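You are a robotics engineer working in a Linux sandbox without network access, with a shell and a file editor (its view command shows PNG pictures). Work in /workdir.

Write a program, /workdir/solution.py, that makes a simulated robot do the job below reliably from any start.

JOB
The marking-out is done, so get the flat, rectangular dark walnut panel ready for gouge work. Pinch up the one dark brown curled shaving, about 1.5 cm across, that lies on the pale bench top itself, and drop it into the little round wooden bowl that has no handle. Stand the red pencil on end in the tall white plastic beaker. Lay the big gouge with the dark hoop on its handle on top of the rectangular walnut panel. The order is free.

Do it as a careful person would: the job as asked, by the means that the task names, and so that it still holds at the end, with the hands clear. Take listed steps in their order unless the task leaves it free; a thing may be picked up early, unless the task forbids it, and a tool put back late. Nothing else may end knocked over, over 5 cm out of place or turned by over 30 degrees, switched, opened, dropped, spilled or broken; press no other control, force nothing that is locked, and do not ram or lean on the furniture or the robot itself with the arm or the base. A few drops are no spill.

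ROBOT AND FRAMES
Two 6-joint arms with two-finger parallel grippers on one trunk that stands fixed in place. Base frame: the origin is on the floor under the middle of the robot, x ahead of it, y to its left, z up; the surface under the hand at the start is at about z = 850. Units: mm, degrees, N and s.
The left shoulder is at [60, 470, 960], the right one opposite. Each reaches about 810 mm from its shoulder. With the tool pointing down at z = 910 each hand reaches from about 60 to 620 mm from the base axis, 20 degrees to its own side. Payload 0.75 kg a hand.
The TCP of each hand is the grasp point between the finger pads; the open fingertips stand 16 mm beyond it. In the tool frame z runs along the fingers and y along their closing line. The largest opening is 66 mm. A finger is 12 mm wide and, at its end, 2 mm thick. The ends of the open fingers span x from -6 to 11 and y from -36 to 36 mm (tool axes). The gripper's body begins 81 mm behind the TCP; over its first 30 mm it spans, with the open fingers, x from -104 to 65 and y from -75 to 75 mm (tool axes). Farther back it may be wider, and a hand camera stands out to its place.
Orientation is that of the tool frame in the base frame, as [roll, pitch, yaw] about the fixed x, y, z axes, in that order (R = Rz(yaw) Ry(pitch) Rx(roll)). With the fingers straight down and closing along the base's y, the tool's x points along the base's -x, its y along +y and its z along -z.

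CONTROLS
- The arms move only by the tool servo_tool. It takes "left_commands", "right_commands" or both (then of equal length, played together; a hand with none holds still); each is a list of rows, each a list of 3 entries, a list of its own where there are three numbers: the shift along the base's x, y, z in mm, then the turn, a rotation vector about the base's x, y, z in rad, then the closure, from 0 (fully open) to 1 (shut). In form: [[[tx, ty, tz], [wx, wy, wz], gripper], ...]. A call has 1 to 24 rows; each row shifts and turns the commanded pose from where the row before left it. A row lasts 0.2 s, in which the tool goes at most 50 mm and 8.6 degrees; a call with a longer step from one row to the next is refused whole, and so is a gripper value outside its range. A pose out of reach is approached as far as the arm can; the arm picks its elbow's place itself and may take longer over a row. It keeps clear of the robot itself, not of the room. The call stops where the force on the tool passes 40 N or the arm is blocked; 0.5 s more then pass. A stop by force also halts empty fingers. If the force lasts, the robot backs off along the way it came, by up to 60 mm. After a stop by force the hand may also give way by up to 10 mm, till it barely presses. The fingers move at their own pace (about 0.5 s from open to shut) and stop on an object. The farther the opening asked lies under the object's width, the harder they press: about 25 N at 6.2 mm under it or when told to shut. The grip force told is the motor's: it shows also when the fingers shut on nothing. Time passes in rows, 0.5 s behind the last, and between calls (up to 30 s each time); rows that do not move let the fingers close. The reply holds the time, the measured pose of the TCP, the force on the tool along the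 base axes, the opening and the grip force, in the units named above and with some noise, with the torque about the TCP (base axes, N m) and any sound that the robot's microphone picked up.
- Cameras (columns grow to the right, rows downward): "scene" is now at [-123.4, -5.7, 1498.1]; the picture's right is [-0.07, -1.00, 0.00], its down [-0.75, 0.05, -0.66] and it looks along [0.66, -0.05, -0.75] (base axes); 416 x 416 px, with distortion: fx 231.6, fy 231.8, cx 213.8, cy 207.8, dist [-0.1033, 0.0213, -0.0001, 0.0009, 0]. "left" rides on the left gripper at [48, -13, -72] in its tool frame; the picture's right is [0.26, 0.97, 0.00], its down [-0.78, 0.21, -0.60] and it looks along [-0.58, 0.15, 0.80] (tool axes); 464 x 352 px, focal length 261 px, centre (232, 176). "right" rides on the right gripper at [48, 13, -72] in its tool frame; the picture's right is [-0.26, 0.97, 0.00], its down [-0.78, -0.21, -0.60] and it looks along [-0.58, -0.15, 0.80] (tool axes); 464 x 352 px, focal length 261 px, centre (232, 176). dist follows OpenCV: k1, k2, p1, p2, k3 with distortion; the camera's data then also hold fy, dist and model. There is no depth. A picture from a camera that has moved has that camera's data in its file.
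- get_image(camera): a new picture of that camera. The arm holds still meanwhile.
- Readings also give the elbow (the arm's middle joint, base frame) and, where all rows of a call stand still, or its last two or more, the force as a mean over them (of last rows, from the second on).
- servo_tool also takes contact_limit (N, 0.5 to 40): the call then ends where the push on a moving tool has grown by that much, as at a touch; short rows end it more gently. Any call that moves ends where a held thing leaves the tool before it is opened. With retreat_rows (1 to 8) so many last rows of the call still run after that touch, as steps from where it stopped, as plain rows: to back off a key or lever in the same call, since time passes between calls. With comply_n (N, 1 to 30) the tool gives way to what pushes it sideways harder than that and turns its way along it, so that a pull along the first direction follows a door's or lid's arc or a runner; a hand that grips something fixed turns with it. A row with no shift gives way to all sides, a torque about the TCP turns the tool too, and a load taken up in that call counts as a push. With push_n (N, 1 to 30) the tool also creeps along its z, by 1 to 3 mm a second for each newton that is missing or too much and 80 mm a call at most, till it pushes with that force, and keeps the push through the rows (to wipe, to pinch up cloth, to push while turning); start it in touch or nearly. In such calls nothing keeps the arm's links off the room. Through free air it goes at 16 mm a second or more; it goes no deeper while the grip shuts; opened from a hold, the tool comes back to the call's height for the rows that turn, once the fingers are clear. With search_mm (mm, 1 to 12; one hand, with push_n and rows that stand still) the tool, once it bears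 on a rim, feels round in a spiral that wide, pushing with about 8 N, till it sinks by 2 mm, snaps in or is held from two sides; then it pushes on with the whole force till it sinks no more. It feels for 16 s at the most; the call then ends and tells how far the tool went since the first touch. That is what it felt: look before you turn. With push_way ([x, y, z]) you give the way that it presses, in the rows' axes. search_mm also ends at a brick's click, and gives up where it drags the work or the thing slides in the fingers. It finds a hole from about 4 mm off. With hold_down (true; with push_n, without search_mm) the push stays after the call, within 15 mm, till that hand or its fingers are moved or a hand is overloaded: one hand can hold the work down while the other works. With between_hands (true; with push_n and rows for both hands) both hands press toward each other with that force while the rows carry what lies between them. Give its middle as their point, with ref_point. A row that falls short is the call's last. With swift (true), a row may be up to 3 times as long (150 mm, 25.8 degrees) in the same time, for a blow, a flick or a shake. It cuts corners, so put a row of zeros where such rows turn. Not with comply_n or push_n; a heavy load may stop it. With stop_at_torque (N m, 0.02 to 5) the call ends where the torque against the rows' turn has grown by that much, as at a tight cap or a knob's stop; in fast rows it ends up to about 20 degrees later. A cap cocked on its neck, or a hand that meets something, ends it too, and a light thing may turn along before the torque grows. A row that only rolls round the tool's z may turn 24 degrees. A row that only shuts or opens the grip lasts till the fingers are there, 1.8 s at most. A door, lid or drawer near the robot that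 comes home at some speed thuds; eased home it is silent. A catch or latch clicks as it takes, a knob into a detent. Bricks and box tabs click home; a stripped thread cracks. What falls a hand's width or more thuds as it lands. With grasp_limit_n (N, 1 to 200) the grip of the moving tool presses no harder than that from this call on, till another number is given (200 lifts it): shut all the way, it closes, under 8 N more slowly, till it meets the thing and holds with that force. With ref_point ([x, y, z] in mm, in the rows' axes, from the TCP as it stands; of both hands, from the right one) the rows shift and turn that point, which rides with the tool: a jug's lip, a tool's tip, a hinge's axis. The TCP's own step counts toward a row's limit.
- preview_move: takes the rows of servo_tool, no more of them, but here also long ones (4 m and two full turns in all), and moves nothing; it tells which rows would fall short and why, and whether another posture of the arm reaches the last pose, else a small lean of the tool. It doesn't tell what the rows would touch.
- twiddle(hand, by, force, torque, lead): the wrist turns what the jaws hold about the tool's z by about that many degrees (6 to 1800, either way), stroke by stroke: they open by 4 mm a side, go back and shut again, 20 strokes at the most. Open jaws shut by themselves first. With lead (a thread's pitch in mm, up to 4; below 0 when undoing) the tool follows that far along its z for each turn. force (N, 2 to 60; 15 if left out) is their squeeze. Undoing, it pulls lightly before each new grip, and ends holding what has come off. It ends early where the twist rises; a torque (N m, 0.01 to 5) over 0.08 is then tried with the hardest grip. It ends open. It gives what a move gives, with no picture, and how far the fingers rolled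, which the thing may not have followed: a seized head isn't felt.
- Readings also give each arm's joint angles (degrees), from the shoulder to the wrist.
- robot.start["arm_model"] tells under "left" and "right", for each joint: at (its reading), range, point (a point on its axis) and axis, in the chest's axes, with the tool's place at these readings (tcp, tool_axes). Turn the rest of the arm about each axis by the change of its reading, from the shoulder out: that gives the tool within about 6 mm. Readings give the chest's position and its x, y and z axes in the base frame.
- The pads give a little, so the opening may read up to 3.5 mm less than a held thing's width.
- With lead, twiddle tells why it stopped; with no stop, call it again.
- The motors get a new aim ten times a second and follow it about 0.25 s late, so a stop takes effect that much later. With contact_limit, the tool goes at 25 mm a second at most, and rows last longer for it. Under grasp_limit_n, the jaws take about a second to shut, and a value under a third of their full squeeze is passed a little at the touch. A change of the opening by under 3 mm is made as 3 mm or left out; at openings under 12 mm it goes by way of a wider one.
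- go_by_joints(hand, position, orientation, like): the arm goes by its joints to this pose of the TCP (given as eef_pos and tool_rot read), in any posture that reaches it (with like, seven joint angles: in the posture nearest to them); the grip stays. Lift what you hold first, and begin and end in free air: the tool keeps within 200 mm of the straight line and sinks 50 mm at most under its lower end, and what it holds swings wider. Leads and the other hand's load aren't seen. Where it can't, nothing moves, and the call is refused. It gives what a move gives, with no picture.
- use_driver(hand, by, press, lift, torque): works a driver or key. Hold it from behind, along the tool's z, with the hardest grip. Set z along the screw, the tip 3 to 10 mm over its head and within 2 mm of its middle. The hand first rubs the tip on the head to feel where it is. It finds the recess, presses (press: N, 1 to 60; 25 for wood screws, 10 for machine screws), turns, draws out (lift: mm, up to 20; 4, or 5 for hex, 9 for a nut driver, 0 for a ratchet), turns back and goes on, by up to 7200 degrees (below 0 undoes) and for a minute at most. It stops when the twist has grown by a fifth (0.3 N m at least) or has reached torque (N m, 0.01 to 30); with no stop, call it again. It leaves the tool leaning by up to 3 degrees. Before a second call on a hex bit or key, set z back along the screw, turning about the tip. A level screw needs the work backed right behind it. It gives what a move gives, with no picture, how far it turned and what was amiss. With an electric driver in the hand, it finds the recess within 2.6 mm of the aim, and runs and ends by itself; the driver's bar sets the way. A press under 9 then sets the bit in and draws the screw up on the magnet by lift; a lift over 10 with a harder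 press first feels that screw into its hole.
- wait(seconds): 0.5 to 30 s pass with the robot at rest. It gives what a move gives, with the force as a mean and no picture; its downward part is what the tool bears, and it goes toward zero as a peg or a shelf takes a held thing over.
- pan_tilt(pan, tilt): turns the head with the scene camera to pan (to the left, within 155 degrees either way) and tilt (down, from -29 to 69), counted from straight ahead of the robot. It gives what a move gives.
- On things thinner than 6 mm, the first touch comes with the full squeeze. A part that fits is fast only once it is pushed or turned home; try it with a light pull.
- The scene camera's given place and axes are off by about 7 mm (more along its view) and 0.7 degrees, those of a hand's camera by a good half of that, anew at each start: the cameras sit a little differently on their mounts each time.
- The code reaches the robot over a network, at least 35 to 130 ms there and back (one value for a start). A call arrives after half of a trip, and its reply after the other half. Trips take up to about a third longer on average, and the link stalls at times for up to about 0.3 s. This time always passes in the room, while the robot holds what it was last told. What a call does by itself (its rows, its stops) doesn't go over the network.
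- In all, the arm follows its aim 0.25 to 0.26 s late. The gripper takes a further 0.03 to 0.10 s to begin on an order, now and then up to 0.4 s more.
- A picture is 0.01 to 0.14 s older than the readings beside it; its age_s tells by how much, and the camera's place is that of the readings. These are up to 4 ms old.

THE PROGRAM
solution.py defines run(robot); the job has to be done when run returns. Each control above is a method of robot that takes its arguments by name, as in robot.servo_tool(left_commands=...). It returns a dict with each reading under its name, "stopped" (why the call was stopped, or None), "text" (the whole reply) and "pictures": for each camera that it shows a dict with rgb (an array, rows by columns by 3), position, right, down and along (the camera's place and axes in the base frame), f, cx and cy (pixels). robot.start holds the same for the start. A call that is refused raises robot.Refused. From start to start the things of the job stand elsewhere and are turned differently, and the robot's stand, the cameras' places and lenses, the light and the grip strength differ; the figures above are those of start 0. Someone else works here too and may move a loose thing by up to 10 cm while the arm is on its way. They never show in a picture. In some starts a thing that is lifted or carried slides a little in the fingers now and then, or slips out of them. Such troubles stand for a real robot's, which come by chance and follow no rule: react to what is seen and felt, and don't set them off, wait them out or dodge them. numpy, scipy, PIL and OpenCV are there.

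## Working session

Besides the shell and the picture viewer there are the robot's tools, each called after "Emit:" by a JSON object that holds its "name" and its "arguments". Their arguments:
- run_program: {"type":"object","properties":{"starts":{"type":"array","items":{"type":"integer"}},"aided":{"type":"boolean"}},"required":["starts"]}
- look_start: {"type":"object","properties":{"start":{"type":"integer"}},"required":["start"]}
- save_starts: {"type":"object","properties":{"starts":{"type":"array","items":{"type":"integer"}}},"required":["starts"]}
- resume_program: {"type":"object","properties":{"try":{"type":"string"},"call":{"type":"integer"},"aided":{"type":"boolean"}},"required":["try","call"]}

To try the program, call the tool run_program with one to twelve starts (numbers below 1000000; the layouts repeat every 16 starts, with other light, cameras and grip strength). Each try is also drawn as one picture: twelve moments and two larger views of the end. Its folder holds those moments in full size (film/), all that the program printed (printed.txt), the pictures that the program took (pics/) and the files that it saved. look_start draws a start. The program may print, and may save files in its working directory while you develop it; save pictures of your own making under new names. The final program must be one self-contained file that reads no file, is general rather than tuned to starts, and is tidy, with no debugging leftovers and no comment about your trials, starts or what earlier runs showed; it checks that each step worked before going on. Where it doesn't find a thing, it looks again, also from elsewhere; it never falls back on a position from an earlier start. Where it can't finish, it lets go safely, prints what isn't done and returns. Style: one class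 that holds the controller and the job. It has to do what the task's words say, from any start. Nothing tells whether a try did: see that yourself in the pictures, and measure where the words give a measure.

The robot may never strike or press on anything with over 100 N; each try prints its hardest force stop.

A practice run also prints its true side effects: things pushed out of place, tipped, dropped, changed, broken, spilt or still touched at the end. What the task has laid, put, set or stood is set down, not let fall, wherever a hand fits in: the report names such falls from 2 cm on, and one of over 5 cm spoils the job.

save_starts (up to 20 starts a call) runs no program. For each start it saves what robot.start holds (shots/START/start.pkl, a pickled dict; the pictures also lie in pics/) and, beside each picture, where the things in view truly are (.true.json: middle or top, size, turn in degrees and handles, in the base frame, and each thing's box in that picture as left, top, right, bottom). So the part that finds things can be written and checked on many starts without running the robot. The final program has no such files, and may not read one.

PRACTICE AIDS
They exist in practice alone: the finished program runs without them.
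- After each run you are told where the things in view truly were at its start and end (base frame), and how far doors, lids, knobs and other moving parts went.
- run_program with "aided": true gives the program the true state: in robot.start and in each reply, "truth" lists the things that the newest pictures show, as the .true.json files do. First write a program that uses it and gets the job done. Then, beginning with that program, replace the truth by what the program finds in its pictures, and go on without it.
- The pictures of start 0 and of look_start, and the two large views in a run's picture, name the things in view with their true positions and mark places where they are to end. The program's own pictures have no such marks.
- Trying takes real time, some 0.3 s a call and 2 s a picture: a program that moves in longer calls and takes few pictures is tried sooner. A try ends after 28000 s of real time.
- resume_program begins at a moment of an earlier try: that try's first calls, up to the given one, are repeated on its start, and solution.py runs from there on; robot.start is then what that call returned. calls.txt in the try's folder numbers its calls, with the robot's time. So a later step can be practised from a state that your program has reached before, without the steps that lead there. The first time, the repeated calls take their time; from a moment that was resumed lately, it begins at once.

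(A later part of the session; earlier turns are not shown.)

View /workdir/viz/a.png

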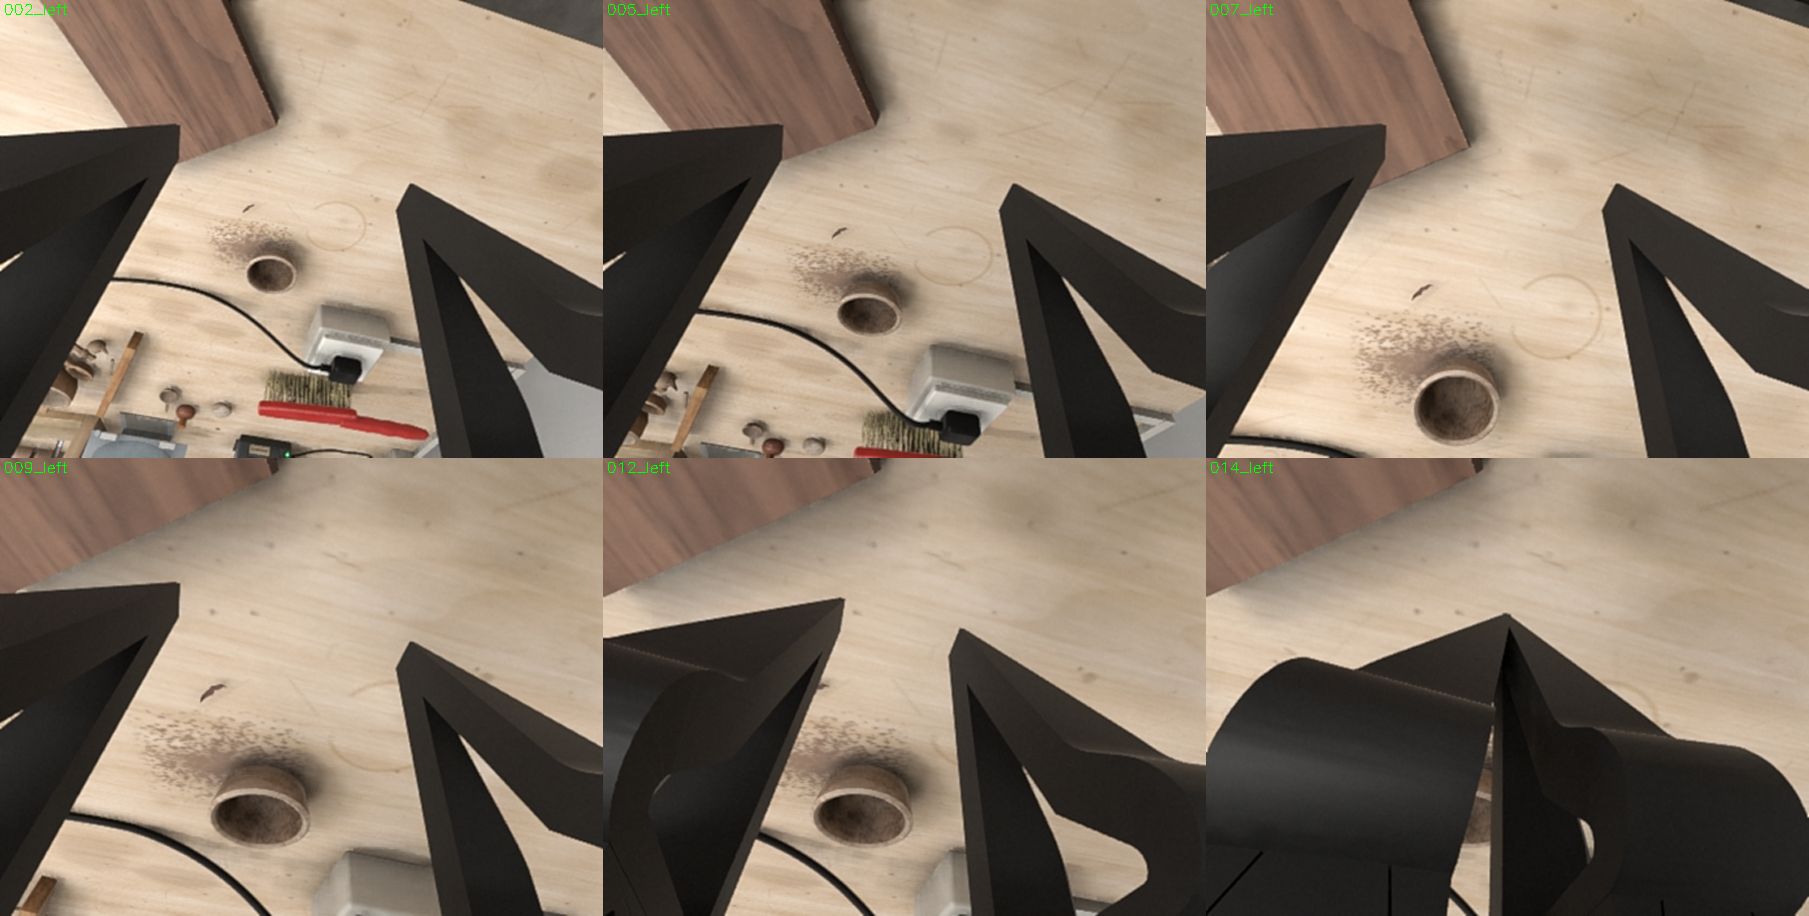

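```bash
cd /workdir && cat > tools/kin.py <<'E'
import numpy as np
from scipy.spatial.transform import Rotation as Rot
def rz(a):
    c,s=np.cos(a),np.sin(a); return np.array([[c,-s,0],[s,c,0],[0,0,1.]])
def ry(a):
    c,s=np.cos(a),np.sin(a); return np.array([[c,0,s],[0,1.,0],[-s,0,c]])
def rx(a):
    c,s=np.cos(a),np.sin(a); return np.array([[1.,0,0],[0,c,-s],[0,s,c]])
class Kin:
    def __init__(s,start,hand):
        m=start['arm_model'][hand]; P=np.array(m['point']); ch=np.array(start['chest position'])
        s.S=P[1]+ch; s.a=np.linalg.norm(P[3]-P[1]); s.b=np.linalg.norm(P[5]-P[3]); s.c=np.linalg.norm(np.array(m['tcp'])-P[5])
        s.sg=np.sign(m['axis'][0][2]); at=np.radians(m['at'])
        e=rz(-s.sg*at[0])@(P[3]-P[1]); s.off=np.arctan2(e[0],e[2])-at[1]
        s.lim=np.radians(np.array(m['range'])[[0,1,3,4,5,6]])
    def fk(s,q):
        B=rz(s.sg*q[0]); E=s.S+B@ry(q[1]+s.off)[:,2]*s.a
        F=B@ry(q[1]+q[2]); W=E+F[:,2]*s.b
        R=F@rz(s.sg*q[3])@ry(q[4])@rz(s.sg*q[5])
        return W+R[:,2]*s.c,R,E,W
    def ik(s,p,R):
        d=np.asarray(p)-R[:,2]*s.c-s.S; L=np.linalg.norm(d)
        if L>s.a+s.b-0.5 or L<60: return []
        yaw=np.arctan2(d[1],d[0]); el=np.arctan2(np.hypot(d[0],d[1]),d[2])
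        up=el-np.arccos((s.a**2+L*L-s.b**2)/(2*s.a*L)); fo=el+np.arccos((s.b**2+L*L-s.a**2)/(2*s.b*L))
        M=(rz(yaw)@ry(fo)).T@R; out=[]
        for k in (1,-1):
            q=np.array([s.sg*yaw,up-s.off,fo-up+s.off,s.sg*np.arctan2(k*M[1,2],k*M[0,2]),k*np.arccos(np.clip(M[2,2],-1,1)),s.sg*np.arctan2(k*M[2,1],-k*M[2,0])])
            if np.all(q>=s.lim[:,0]) and np.all(q<=s.lim[:,1]): out.append(q)
        return out
def J(r,h): return np.radians(np.array(r[h+'_joint angles'])[[0,1,3,4,5,6]])
def RR(r,h): return Rot.from_euler('xyz',r[h+'_tool_rot'],degrees=True).as_matrix()
E
python3 -c "
import sys; sys.path.insert(0,'tools')
from kin import *
import pickle
d=pickle.load(open('shots/0/start.pkl','rb'))
L=pickle.load(open('runs/002_start0/log.pkl','rb'))
for h in ('left','right'):
    K=Kin(d,h); print(K.S,K.a,K.b,K.c,np.degrees(K.off))
    for r in [d]+[r for k,r in L if k=='move'][:3]:
        p,R,E,W=K.fk(J(r,h)); print(np.round(p-r[h+'_eef_pos'],1),np.round(np.degrees(Rot.from_matrix(R@RR(r,h).T).as_rotvec()),2),[np.round(np.degrees(q-J(r,h)),1) for q in K.ik(r[h+'_eef_pos'],RR(r,h))])
"
cat > tools/probe_base.py <<'E'
import pickle, time
class B:
    def __init__(s,robot):
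        s.robot=robot; s.r=robot.start; s.log=[('start',robot.start)]
        s.K={h:Kin(robot.start,h) for h in ('left','right')}
        s.cmd={h:(np.array(s.r[h+'_eef_pos']),RR(s.r,h)) for h in s.K}; s.g={h:0. for h in s.K}
    def play(s,h,poses,**kw):
        rows=[]; p0,R0=s.cmd[h]
        for p,R in poses:
            rows.append([list(map(float,p-p0)),list(map(float,Rot.from_matrix(R@R0.T).as_rotvec())),s.g[h]]); p0,R0=p,R
        for i in range(0,len(rows),24):
            s.r=s.robot.servo_tool(**{h+'_commands':rows[i:i+24]},**kw)
            if s.r['stopped']: print('STOPPED',s.r['stopped'])
        s.cmd[h]=(p0,R0); s.log.append(('move',s.r,h,p0,R0))
        return s.r
    def line(s,h,p,R=None,step=35,**kw):
        p0,R0=s.cmd[h]; p=np.array(p,float); R=R0 if R is None else R
        w=Rot.from_matrix(R@R0.T).as_rotvec()
        n=int(max(1,np.ceil(np.linalg.norm(p-p0)/step),np.ceil(np.degrees(np.linalg.norm(w))/7.5)))
        return s.play(h,[(p0+(p-p0)*k/n,Rot.from_rotvec(w*k/n).as_matrix()@R0) for k in range(1,n+1)],**kw)
    def joint(s,h,p,R):
        K=s.K[h]; qn=J(s.r,h); near=lambda L:min(L,key=lambda q:np.abs(q-qn).sum())
        q0=near(K.ik(*s.cmd[h])); L=K.ik(p,R)
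        if not L: print('no ik',h,p); return None
        q1=near(L)
        n=1
        while True:
            P=[K.fk(q0+(q1-q0)*k/n)[:2] for k in range(n+1)]
            if all(np.linalg.norm(a[0]-b[0])<42 and Rot.from_matrix(a[1]@b[1].T).magnitude()<np.radians(8) for a,b in zip(P,P[1:])): break
            n+=1
        return s.play(h,P[1:])
    def err(s,h):
        p,R=s.cmd[h]; return np.round(np.array(s.r[h+'_eef_pos'])-p,1),np.round(np.degrees(Rot.from_matrix(RR(s.r,h)@R.T).as_rotvec()),1)
    def pic(s,c):
        r=s.robot.get_image(camera=c); s.log.append((c,r,s.r)); return r
    def save(s): pickle.dump(s.log,open('log.pkl','wb'))
D=np.diag([-1.,1,-1])
def ori(yaw=0,pitch=0,roll=0):
    return rz(np.radians(yaw))@ry(np.radians(pitch))@rx(np.radians(roll))@D
E
cat tools/kin.py tools/probe_base.py > solution.py; cat >> solution.py <<'E'
def run(robot):
    b=B(robot)
    b.line('left',[300,330,1200])
    b.joint('right',[230,-60,1250],ori(0,0,0))
    robot.pan_tilt(pan=-5,tilt=30)
    for y in (0,45,90,135,170):
        b.joint('right',[170,-50,1290],ori(y,0,0)); print(b.err('right')); b.pic('scene')
    b.joint('right',[170,-50,1330],ori(90,-85,0)); print(b.err('right'),b.r['right_joint angles']); b.pic('scene')
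    b.joint('right',[170,-50,1330],ori(90,-85,0)@rz(np.radians(90))); print(b.err('right'),b.r['right_joint angles']); b.pic('scene')
    b.joint('right',[170,-50,1330],ori(90,-85,0)@rz(np.radians(-90))); print(b.err('right'),b.r['right_joint angles']); b.pic('scene')
    b.save()
E
```

```text
[ 60.1 470.1 960.1] 305.89699246641834 299.95749698915677 199.71146687158452 11.22521041537055
[0.2 0.  0.1] [-0.05  0.1  -0.1 ] [array([ 0.1, -0.1,  0.1, -0.1, -0.1,  0.1])]
[ 0.  -0.2 -0.2] [ 0.02  0.01 -0.11] [array([-0. , -0. ,  0. ,  0. ,  0. ,  0.1])]
[ 0.3 -0.3  0.3] [ 0.01 -0.03 -0.16] [array([-0. , -0.1,  0.1,  0. , -0. ,  0.1])]
[-0.   0.4  0.5] [-0.03 -0.02  0.02] [array([ 0.1,  0.1,  0. , -0. , -0. ,  0. ]), array([ 1.000e-01,  1.000e-01,  0.000e+00, -1.800e+02, -2.052e+02,
       -1.800e+02])]
[  60.1 -469.9  960.1] 305.83794728581347 299.97446557998893 199.80252751154075 11.2275700059566
[ 0.2  0.2 -0.3] [ 0. -0. -0.] [array([-0. , -0. , -0.1, -0. ,  0.1, -0. ])]
[-0.2  0.2 -0.3] [ 0.   0.1 -0. ] [array([-0. , -0. , -0.1, -0. , -0. , -0. ])]
[-0.2  0.2 -0.4] [ 0.   0.1 -0. ] [array([-0. , -0. , -0.1, -0. , -0. , -0. ])]
[-0.1  0.2 -0.4] [ 0.   0.1 -0. ] [array([-0. , -0. , -0.1, -0. , -0. , -0. ])]
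```

Emit:
{"name": "run_program", "arguments": {"starts": [9], "aided": true}}

```text
start 9: the program ran to its end; ended at 16 s after 13 calls; force stops 0; side effects: none; picture: runs/003_start9/film.png
truly, at the start (base frame, mm): small wooden bowl middle [512.0, 346.0, 864.0], turned 52.0 degrees; pencil middle [278.0, -82.0, 854.0], turned -113.0 degrees; white plastic beaker middle [434.0, -345.0, 933.0], turned -113.0 degrees; hooped carving gouge middle [532.0, -95.0, 863.0], turned -89.0 degrees; walnut panel middle [420.0, 2.0, 861.0], turned 91.0 degrees; one-hand bar clamp middle [631.0, -315.0, 789.0], turned 10.0 degrees
truly, at the end (base frame, mm): small wooden bowl middle [512.0, 346.0, 864.0], turned 52.0 degrees; pencil middle [278.0, -82.0, 854.0], turned -113.0 degrees; white plastic beaker middle [434.0, -345.0, 933.0], turned -113.0 degrees; hooped carving gouge middle [532.0, -95.0, 863.0], turned -89.0 degrees; walnut panel middle [420.0, 2.0, 861.0], turned 91.0 degrees
no ik right [230, -60, 1250]
no ik right [170, -50, 1290]
(array([-0.1,  0.1,  0. ]), array([0., 0., 0.]))
no ik right [170, -50, 1290]
(array([-0.1,  0.1,  0. ]), array([0., 0., 0.]))
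no ik right [170, -50, 1290]
(array([-0.1,  0.1,  0. ]), array([0., 0., 0.]))
no ik right [170, -50, 1290]
(array([-0.1,  0.1,  0. ]), array([0., 0., 0.]))
no ik right [170, -50, 1290]
(array([-0.1,  0.1,  0. ]), array([0., 0., 0.]))
(array([ 0.1, -1.2,  0.1]), array([ 0.2, -0.2, -0.1])) [63.5, -19.2, 0.0, 93.0, 53.4, 33.6, -50.9]
(array([ 1.1,  0.7, -3.1]), array([-0.6,  0.1, -0.8])) [64.0, -19.0, 0.0, 92.9, 51.1, 33.1, 41.4]
(array([-0.5,  0.9, -3.7]), array([-0.7,  0.4,  0.7])) [63.3, -18.7, 0.0, 92.6, 53.3, 34.8, -140.4]
```

```bash
cd /workdir && cat > tools/gview.py <<'E'
import sys; sys.path.insert(0,'tools')
from kin import *
import pickle, cv2
L=pickle.load(open('runs/003_start9/log.pkl','rb'))
ims=[]
def proj(c,P):
    R=np.array([c['right'],c['down'],c['along']]); X=(np.asarray(P,float)-c['position'])@R.T
    K=np.array([[c['f'],0,c['cx']],[0,c.get('fy',c['f']),c['cy']],[0,0,1]])
    return cv2.projectPoints(X,np.zeros(3),np.zeros(3),K,np.array(c.get('dist',np.zeros(5))))[0][:,0]
for e in [e for e in L if e[0]=='scene'][-3:]:
    c=e[1]['pictures']['scene']; r=e[2]; p=np.array(r['right_eef_pos']); R=RR(r,'right')
    im=(255*(c['rgb'][...,::-1]/255.)**0.55).astype(np.uint8); S=3
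    im=cv2.resize(im,None,fx=S,fy=S,interpolation=cv2.INTER_CUBIC)
    def seg(a,b,col):
        u=proj(c,np.array([p+R@a,p+R@b]))*S; cv2.line(im,tuple(u[0].astype(int)),tuple(u[1].astype(int)),col,1)
    for z in (0,-40,-81,-111,-150,-200):
        seg([-110,0,z],[70,0,z],(0,0,255)); seg([0,-75,z],[0,75,z],(0,255,0))
        for t in range(-100,71,20): seg([t,0,z-2],[t,0,z+2],(0,0,255))
    ims.append(im[450:1150,450:1248])
cv2.imwrite('viz/a.png',np.hstack(ims))
E
python3 tools/gview.py
```

```text
(no output)
```

View /workdir/viz/a.png

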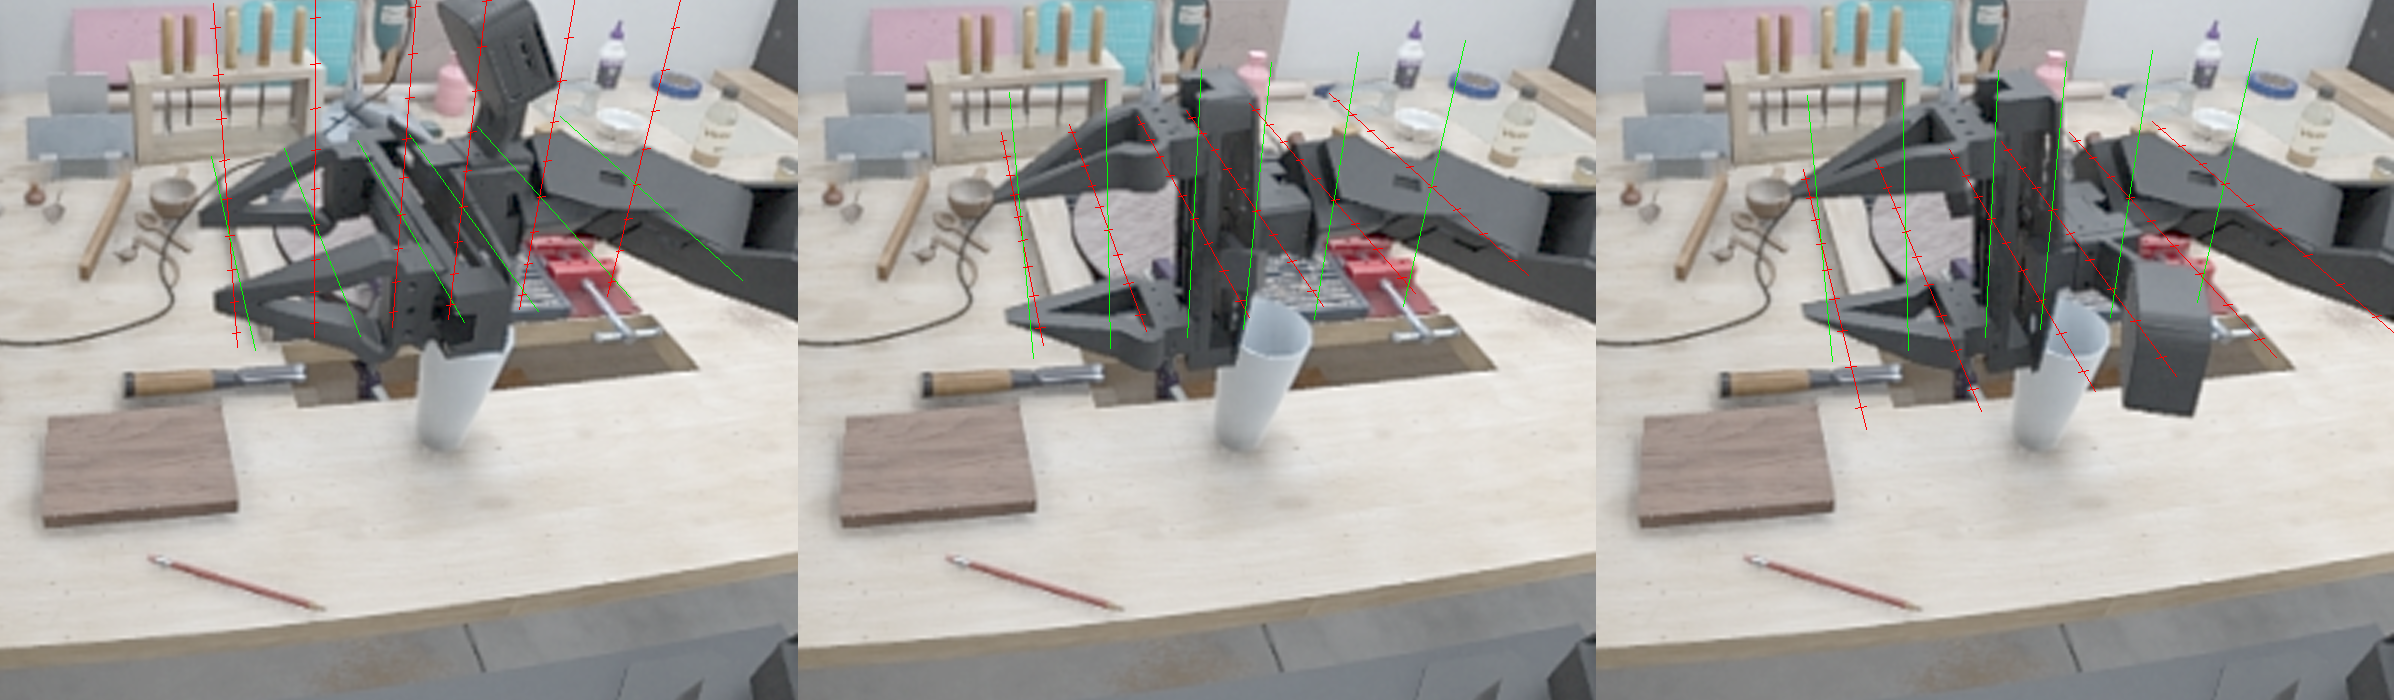

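```bash
cd /workdir && cat tools/kin.py tools/probe_base.py > solution.py; cat >> solution.py <<'E'
def run(robot):
    b=B(robot)
    T={t['name']:t for t in robot.start['truth']}
    pc=np.array(T['walnut panel']['centre'])
    def look(h,R,dist=330):
        c=np.array([48,-13 if h=='left' else 13,-72.]); d=np.array([-0.27,0.07 if h=='left' else -0.07,0.96])
        p=pc-R@(c+d*dist)
        if p[2]<960 or not b.K[h].ik(p,R): print('skip'); return
        b.joint(h,p,R); b.pic(h)
    for y,pt,rl in [(0,0,0),(-45,0,0),(-90,0,0),(-135,0,0),(45,0,0),(90,0,0),(0,25,0),(0,-25,0),(0,0,25),(0,0,-25),(-60,-30,0),(-60,20,0),(0,0,0)]:
        look('left',ori(y,pt,rl))
    # touch
    b.g['left']=0.55
    b.joint('left',np.array([330,420,1000.]),ori(0,0,0))
    b.line('left',[330,420,895]); 
    for k in range(26):
        r=b.line('left',b.cmd['left'][0]+[0,0,-2])
        print(k,b.cmd['left'][0][2],r['left_eef_pos'],r['left_tool_rot'],r['left_wrist_force'],r['left_width'])
        if r['left_eef_pos'][2]-b.cmd['left'][0][2]>16: break
    b.pic('left')
    for k in range(10):
        r=b.line('left',b.cmd['left'][0]+[0,0,2])
        print(k,b.cmd['left'][0][2],r['left_eef_pos'],r['left_tool_rot'],r['left_wrist_force'],r['left_width'])
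    b.line('left',[330,420,900])
    r=b.line('left',[330,420,845],step=3,contact_limit=4); print(r['stopped'],r['left_eef_pos'],r['left_wrist_force'],r['time_s'])
    r=robot.servo_tool(left_commands=[[[0,0,30],[0,0,0],0.0]]);print(r['left_eef_pos'])
    b.save()
E
```

```text
(no output)
```

Emit:
{"name": "run_program", "arguments": {"starts": [0,2,5], "aided": true}}

```text
start 0: the program ran to its end; ended at 59 s after 59 calls; force stops 1, the hardest at 52 N; side effects: none; picture: runs/004_start0/film.png
truly, at the start (base frame, mm): small wooden bowl middle [542.0, 341.0, 864.0], turned -75.0 degrees; pencil middle [285.0, -53.0, 854.0], turned 75.0 degrees; white plastic beaker middle [315.0, -223.0, 933.0], turned -51.0 degrees; hooped carving gouge middle [522.0, 42.0, 863.0], turned -76.0 degrees; walnut panel middle [320.0, 197.0, 861.0], turned -144.0 degrees
truly, at the end (base frame, mm): small wooden bowl middle [542.0, 341.0, 864.0], turned -75.0 degrees; pencil middle [285.0, -53.0, 854.0], turned 75.0 degrees; white plastic beaker middle [315.0, -223.0, 933.0], turned -51.0 degrees; hooped carving gouge middle [522.0, 42.0, 863.0], turned -76.0 degrees; walnut panel middle [320.0, 197.0, 861.0], turned -144.0 degrees; drill plug middle [650.0, 470.0, 905.0], turned 0.0 degrees
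 422.3, 884.6] [-179.2, 0.5, 180.0] [2.0, -1.7, 5.5] 29.9
8 877.0 [329.2, 422.4, 882.4] [-179.2, 0.4, 180.0] [1.5, -0.3, 6.2] 29.9
9 875.0 [329.1, 422.4, 880.0] [-179.2, 0.4, 180.0] [1.6, -1.1, 5.8] 29.9
10 873.0 [329.1, 422.4, 878.4] [-179.2, 0.4, 180.0] [1.8, -1.0, 7.2] 29.9
11 871.0 [329.2, 422.4, 875.5] [-179.2, 0.4, 180.0] [1.6, -0.6, 6.4] 29.9
12 869.0 [328.6, 422.4, 873.7] [-179.3, 0.4, 180.0] [2.4, -0.7, 6.6] 29.9
13 867.0 [328.5, 422.7, 872.1] [-179.3, 0.4, 180.0] [2.4, -1.4, 7.2] 29.9
14 865.0 [328.3, 422.8, 870.6] [-179.2, 0.4, 180.0] [1.5, -1.4, 6.3] 29.9
15 863.0 [328.4, 422.7, 868.6] [-179.2, 0.5, 180.0] [2.4, 0.3, 6.8] 29.9
16 861.0 [328.6, 422.6, 866.4] [-179.2, 0.4, 180.0] [0.5, -0.1, 10.9] 30.1
17 859.0 [328.7, 422.6, 866.3] [-179.2, 0.5, 180.0] [-0.5, 0.4, 18.6] 30.3
18 857.0 [328.8, 422.7, 866.2] [-179.2, 0.6, -180.0] [-2.0, 0.0, 27.3] 30.3
19 855.0 [328.9, 422.7, 866.2] [-179.2, 0.6, -180.0] [-3.9, 0.8, 30.9] 30.3
20 853.0 [329.0, 422.8, 866.1] [-179.2, 0.7, -179.9] [-5.2, 0.3, 38.8] 30.3
STOPPED stopped in row 1 (left hand): the force on the tool passed its limit at 52 N (the readings are from after the stop); the commanded pose is now the measured one
21 851.0 [328.7, 422.8, 866.2] [-179.2, 0.7, -179.6] [0.1, 0.9, 6.5] 29.9
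22 849.0 [328.7, 422.8, 866.2] [-179.2, 0.8, -179.6] [-2.8, -0.6, 8.2] 29.8
0 851.0 [328.7, 422.8, 866.2] [-179.2, 0.8, -179.6] [0.9, -1.0, 1.9] 29.8
1 853.0 [328.6, 422.8, 866.3] [-179.2, 0.7, -179.6] [-2.8, 0.3, -1.6] 29.8
2 855.0 [327.1, 423.2, 866.4] [-179.3, 0.4, -179.7] [1.6, 0.0, -5.7] 29.9
3 857.0 [325.9, 423.3, 866.5] [-179.4, 0.0, -179.8] [2.2, -1.3, -9.1] 29.9
4 859.0 [325.2, 423.6, 867.9] [-179.4, -0.2, -179.8] [-0.3, -0.8, -10.2] 29.9
5 861.0 [325.4, 423.6, 870.3] [-179.4, -0.2, -179.8] [-1.2, -0.7, -8.9] 29.9
6 863.0 [325.5, 423.6, 871.5] [-179.4, -0.2, -179.8] [0.4, -0.1, -9.9] 29.9
7 865.0 [324.7, 423.6, 873.6] [-179.4, -0.2, -179.8] [0.3, -0.8, -10.2] 29.9
8 867.0 [325.1, 423.6, 875.6] [-179.4, -0.2, -179.8] [-0.1, -1.1, -9.4] 29.9
9 869.0 [325.3, 423.5, 877.1] [-179.4, -0.3, -179.8] [-0.4, 0.3, -10.8] 29.9
STOPPED stopped in row 4 (left hand): the force on the tool changed by as much as was asked; the commanded pose now lies on the row's line, as far along as the tool got
stopped in row 4 (left hand): the force on the tool changed by as much as was asked; the commanded pose now lies on the row's line, as far along as the tool got [329.5, 422.8, 908.9] [1.4, -1.0, -1.6] 57.5
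[327.3, 423.0, 932.4]

start 2: the program ran to its end; ended at 43 s after 49 calls; force stops 1, the hardest at 50 N; side effects: none; picture: runs/004_start2/film.png
truly, at the start (base frame, mm): small wooden bowl middle [609.0, 265.0, 864.0], turned 9.0 degrees; pencil middle [326.0, -116.0, 854.0], turned -78.0 degrees; white plastic beaker middle [402.0, -283.0, 933.0], turned -17.0 degrees; hooped carving gouge middle [544.0, 15.0, 863.0], turned -89.0 degrees; walnut panel middle [410.0, 87.0, 861.0], turned 96.0 degrees
truly, at the end (base frame, mm): small wooden bowl middle [609.0, 265.0, 864.0], turned 9.0 degrees; pencil middle [326.0, -116.0, 854.0], turned -78.0 degrees; white plastic beaker middle [402.0, -283.0, 933.0], turned -17.0 degrees; hooped carving gouge middle [544.0, 15.0, 863.0], turned -89.0 degrees; walnut panel middle [410.0, 87.0, 861.0], turned 96.0 degrees; drill plug middle [700.0, 370.0, 905.0], turned 0.0 degrees
.3, 886.9] [-179.3, 0.5, 180.0] [0.8, -1.0, 7.7] 30.0
8 877.0 [328.0, 423.2, 884.5] [-179.3, 0.5, 180.0] [1.1, -0.8, 7.0] 30.0
9 875.0 [328.0, 423.1, 883.2] [-179.3, 0.5, 180.0] [2.2, -0.3, 7.1] 30.0
10 873.0 [328.4, 423.3, 880.7] [-179.3, 0.5, 180.0] [1.1, 0.4, 6.9] 30.0
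11 871.0 [328.9, 423.2, 878.5] [-179.3, 0.6, -179.9] [1.4, -0.5, 8.1] 30.0
12 869.0 [328.9, 423.2, 876.3] [-179.3, 0.5, -179.9] [1.7, -0.4, 7.0] 30.0
13 867.0 [328.8, 423.2, 874.6] [-179.3, 0.5, -179.9] [1.3, 0.6, 7.7] 30.0
14 865.0 [328.3, 423.2, 872.5] [-179.3, 0.5, -179.9] [2.1, -1.8, 6.8] 30.0
15 863.0 [328.9, 423.4, 870.1] [-179.3, 0.5, -179.9] [1.7, -1.1, 7.5] 30.0
16 861.0 [329.0, 423.2, 867.7] [-179.3, 0.5, -179.9] [0.8, -1.3, 8.0] 30.0
17 859.0 [329.0, 423.1, 866.3] [-179.3, 0.5, 180.0] [1.7, 0.0, 6.3] 30.0
18 857.0 [328.6, 423.2, 865.7] [-179.3, 0.5, -179.9] [1.3, 0.2, 15.1] 30.2
19 855.0 [328.7, 423.3, 865.6] [-179.3, 0.6, -179.9] [-0.6, -0.4, 23.3] 30.2
20 853.0 [328.8, 423.3, 865.5] [-179.3, 0.6, -179.9] [-2.7, -0.2, 31.0] 30.2
21 851.0 [328.9, 423.4, 865.4] [-179.3, 0.7, -179.9] [-4.7, 1.3, 40.4] 30.2
STOPPED stopped in row 1 (left hand): the force on the tool passed its limit at 50 N (the readings are from after the stop); the commanded pose is now the measured one
22 849.0 [328.4, 423.4, 865.8] [-179.3, 0.7, -179.9] [-6.8, 0.3, -2.9] 29.7
0 851.0 [327.6, 423.5, 866.1] [-179.3, 0.5, -179.9] [0.8, 0.1, -2.2] 30.0
1 853.0 [327.2, 423.8, 866.0] [-179.4, 0.3, -179.9] [0.5, 0.5, -5.9] 30.0
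2 855.0 [325.7, 423.8, 866.2] [-179.4, -0.1, -179.9] [1.1, -0.7, -9.4] 30.0
3 857.0 [325.2, 423.9, 866.2] [-179.5, -0.3, -179.9] [0.5, 0.0, -9.5] 30.0
4 859.0 [324.7, 423.9, 867.9] [-179.5, -0.4, -179.9] [0.4, -0.4, -11.5] 30.0
5 861.0 [325.1, 423.9, 870.0] [-179.5, -0.5, -179.9] [-0.3, -0.1, -11.2] 30.0
6 863.0 [324.7, 424.0, 871.4] [-179.5, -0.5, -179.9] [0.0, 0.3, -10.3] 30.0
7 865.0 [324.6, 424.0, 873.9] [-179.5, -0.5, -179.9] [0.2, 0.1, -11.4] 30.0
8 867.0 [324.8, 423.9, 876.3] [-179.5, -0.5, -179.9] [-0.6, 0.0, -10.6] 30.0
9 869.0 [324.5, 424.0, 877.6] [-179.5, -0.5, -179.9] [0.2, 0.2, -11.7] 30.0
STOPPED stopped in row 4 (left hand): the force on the tool changed by as much as was asked; the commanded pose now lies on the row's line, as far along as the tool got
stopped in row 4 (left hand): the force on the tool changed by as much as was asked; the commanded pose now lies on the row's line, as far along as the tool got [329.4, 423.2, 908.8] [2.1, -0.7, -0.5] 42.2
[325.8, 423.7, 930.5]

start 5: the program ran to its end; ended at 58 s after 59 calls; force stops 1, the hardest at 43 N; side effects: none; picture: runs/004_start5/film.png
truly, at the start (base frame, mm): small wooden bowl middle [527.0, 409.0, 864.0], turned 173.0 degrees; pencil middle [359.0, -67.0, 854.0], turned -157.0 degrees; white plastic beaker middle [382.0, -195.0, 933.0], turned 25.0 degrees; hooped carving gouge middle [548.0, 48.0, 863.0], turned -90.0 degrees; walnut panel middle [332.0, 128.0, 861.0], turned 155.0 degrees
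truly, at the end (base frame, mm): curled shaving middle [412.0, 400.0, 853.0], turned 172.0 degrees; small wooden bowl middle [527.0, 409.0, 864.0], turned 173.0 degrees; pencil middle [359.0, -67.0, 854.0], turned -157.0 degrees; white plastic beaker middle [382.0, -195.0, 933.0], turned 25.0 degrees; hooped carving gouge middle [548.0, 48.0, 863.0], turned -90.0 degrees; walnut panel middle [332.0, 128.0, 861.0], turned 155.0 degrees; drill plug middle [650.0, 470.0, 905.0], turned 0.0 degrees
5.6] [-179.5, 0.4, -179.8] [1.0, -0.5, 7.1] 30.0
8 877.0 [327.0, 422.1, 883.8] [-179.5, 0.4, -179.8] [1.1, -1.4, 6.3] 30.0
9 875.0 [327.5, 421.9, 881.4] [-179.5, 0.4, -179.8] [0.6, -1.7, 6.6] 30.0
10 873.0 [327.0, 422.1, 878.9] [-179.5, 0.3, -179.8] [2.0, -0.9, 5.8] 30.0
11 871.0 [327.2, 422.1, 876.8] [-179.5, 0.4, -179.8] [1.1, 0.8, 6.6] 30.0
12 869.0 [327.2, 422.0, 875.1] [-179.5, 0.5, -179.8] [0.9, 0.6, 6.4] 30.0
13 867.0 [327.9, 421.8, 872.3] [-179.5, 0.4, -179.8] [1.6, -1.5, 6.3] 30.0
14 865.0 [327.4, 422.1, 870.5] [-179.5, 0.4, -179.8] [0.9, -0.4, 6.4] 30.0
15 863.0 [327.1, 422.0, 868.8] [-179.5, 0.4, -179.8] [2.3, -0.4, 6.8] 30.0
16 861.0 [327.8, 422.0, 866.8] [-179.5, 0.4, -179.8] [1.5, -0.1, 6.8] 30.0
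17 859.0 [327.9, 422.0, 866.6] [-179.4, 0.5, -179.8] [2.0, -0.6, 16.5] 30.4
18 857.0 [328.0, 422.1, 866.5] [-179.4, 0.6, -179.8] [-0.1, -0.4, 23.6] 30.4
19 855.0 [328.2, 422.2, 866.4] [-179.4, 0.6, -179.8] [-2.2, -0.5, 31.5] 30.4
STOPPED stopped in row 1 (left hand): the force on the tool passed its limit at 43 N (the readings are from after the stop); the commanded pose is now the measured one
20 853.0 [328.0, 422.1, 866.6] [-179.5, 0.7, -179.4] [-0.7, 1.0, 7.6] 30.0
21 851.0 [328.0, 422.1, 866.6] [-179.5, 0.8, -179.4] [1.2, -0.6, 13.9] 30.0
22 849.0 [328.1, 422.1, 866.6] [-179.5, 0.8, -179.4] [0.5, -0.2, 16.4] 30.0
0 851.0 [328.1, 422.2, 866.6] [-179.5, 0.8, -179.4] [0.2, -1.9, 13.5] 30.0
1 853.0 [328.0, 422.2, 866.7] [-179.5, 0.8, -179.4] [-0.4, -1.5, 6.8] 30.0
2 855.0 [327.9, 422.2, 866.8] [-179.5, 0.8, -179.4] [0.1, -0.4, -1.7] 29.7
3 857.0 [326.5, 422.6, 866.9] [-179.6, 0.5, -179.6] [0.2, -1.2, -6.1] 30.0
4 859.0 [325.7, 422.5, 867.5] [-179.7, 0.1, -179.6] [-1.8, 0.5, -8.4] 30.0
5 861.0 [325.6, 422.5, 868.3] [-179.7, -0.2, -179.6] [-1.1, -0.2, -8.7] 30.0
6 863.0 [325.3, 422.3, 869.2] [-179.6, -0.3, -179.7] [1.2, -1.4, -10.5] 30.0
7 865.0 [325.3, 422.5, 871.4] [-179.6, -0.4, -179.7] [1.4, -1.5, -9.5] 30.0
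8 867.0 [325.1, 422.6, 873.1] [-179.6, -0.4, -179.7] [1.3, -1.0, -10.6] 30.0
9 869.0 [324.1, 422.5, 876.0] [-179.6, -0.3, -179.7] [0.7, 0.0, -10.2] 30.0
STOPPED stopped in row 5 (left hand): the force on the tool changed by as much as was asked; the commanded pose now lies on the row's line, as far along as the tool got
stopped in row 5 (left hand): the force on the tool changed by as much as was asked; the commanded pose now lies on the row's line, as far along as the tool got [328.1, 421.9, 905.3] [-3.1, 0.3, -2.7] 56.6
[327.2, 422.1, 930.0]
```

```bash
cd /workdir && cat > tools/cal1.py <<'E'
import sys; sys.path.insert(0,'tools')
from kin import *
import pickle, cv2
def proj(c,P):
    R=np.array([c['right'],c['down'],c['along']]); X=(np.asarray(P,float)-c['position'])@R.T
    return X[:,:2]/X[:,2:]*c['f']+[c['cx'],c['cy']]
L=pickle.load(open(sys.argv[1]+'/log.pkl','rb'))
T={t['name']:t for t in L[0][1]['truth']}
t=T['walnut panel']; C=np.array([[x,y,11] for x,y in [(-100,-65),(100,-65),(100,65),(-100,65)]])@rz(np.radians(t['yaw'])).T+t['centre']
ims=[]
for e in [e for e in L if e[0] in('left','right')]:
    c=e[1]['pictures'][e[0]]; im=c['rgb'][...,::-1].copy()
    cv2.polylines(im,[(proj(c,C)*16).astype(np.int32)],True,(0,255,0),1,cv2.LINE_AA,4)
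    for n in ('small wooden bowl','pencil','hooped carving gouge'):
        u=proj(c,[T[n]['centre']])[0]
        if abs(u).max()<2000: cv2.circle(im,tuple(u.astype(int)),3,(255,0,0),-1)
    ims.append(im)
while len(ims)%4: ims.append(ims[0]*0)
cv2.imwrite('viz/a.png',np.vstack([np.hstack(ims[i:i+4]) for i in range(0,min(12,len(ims)),4)]))
E
python3 tools/cal1.py runs/004_start0
```

```text
(no output)
```

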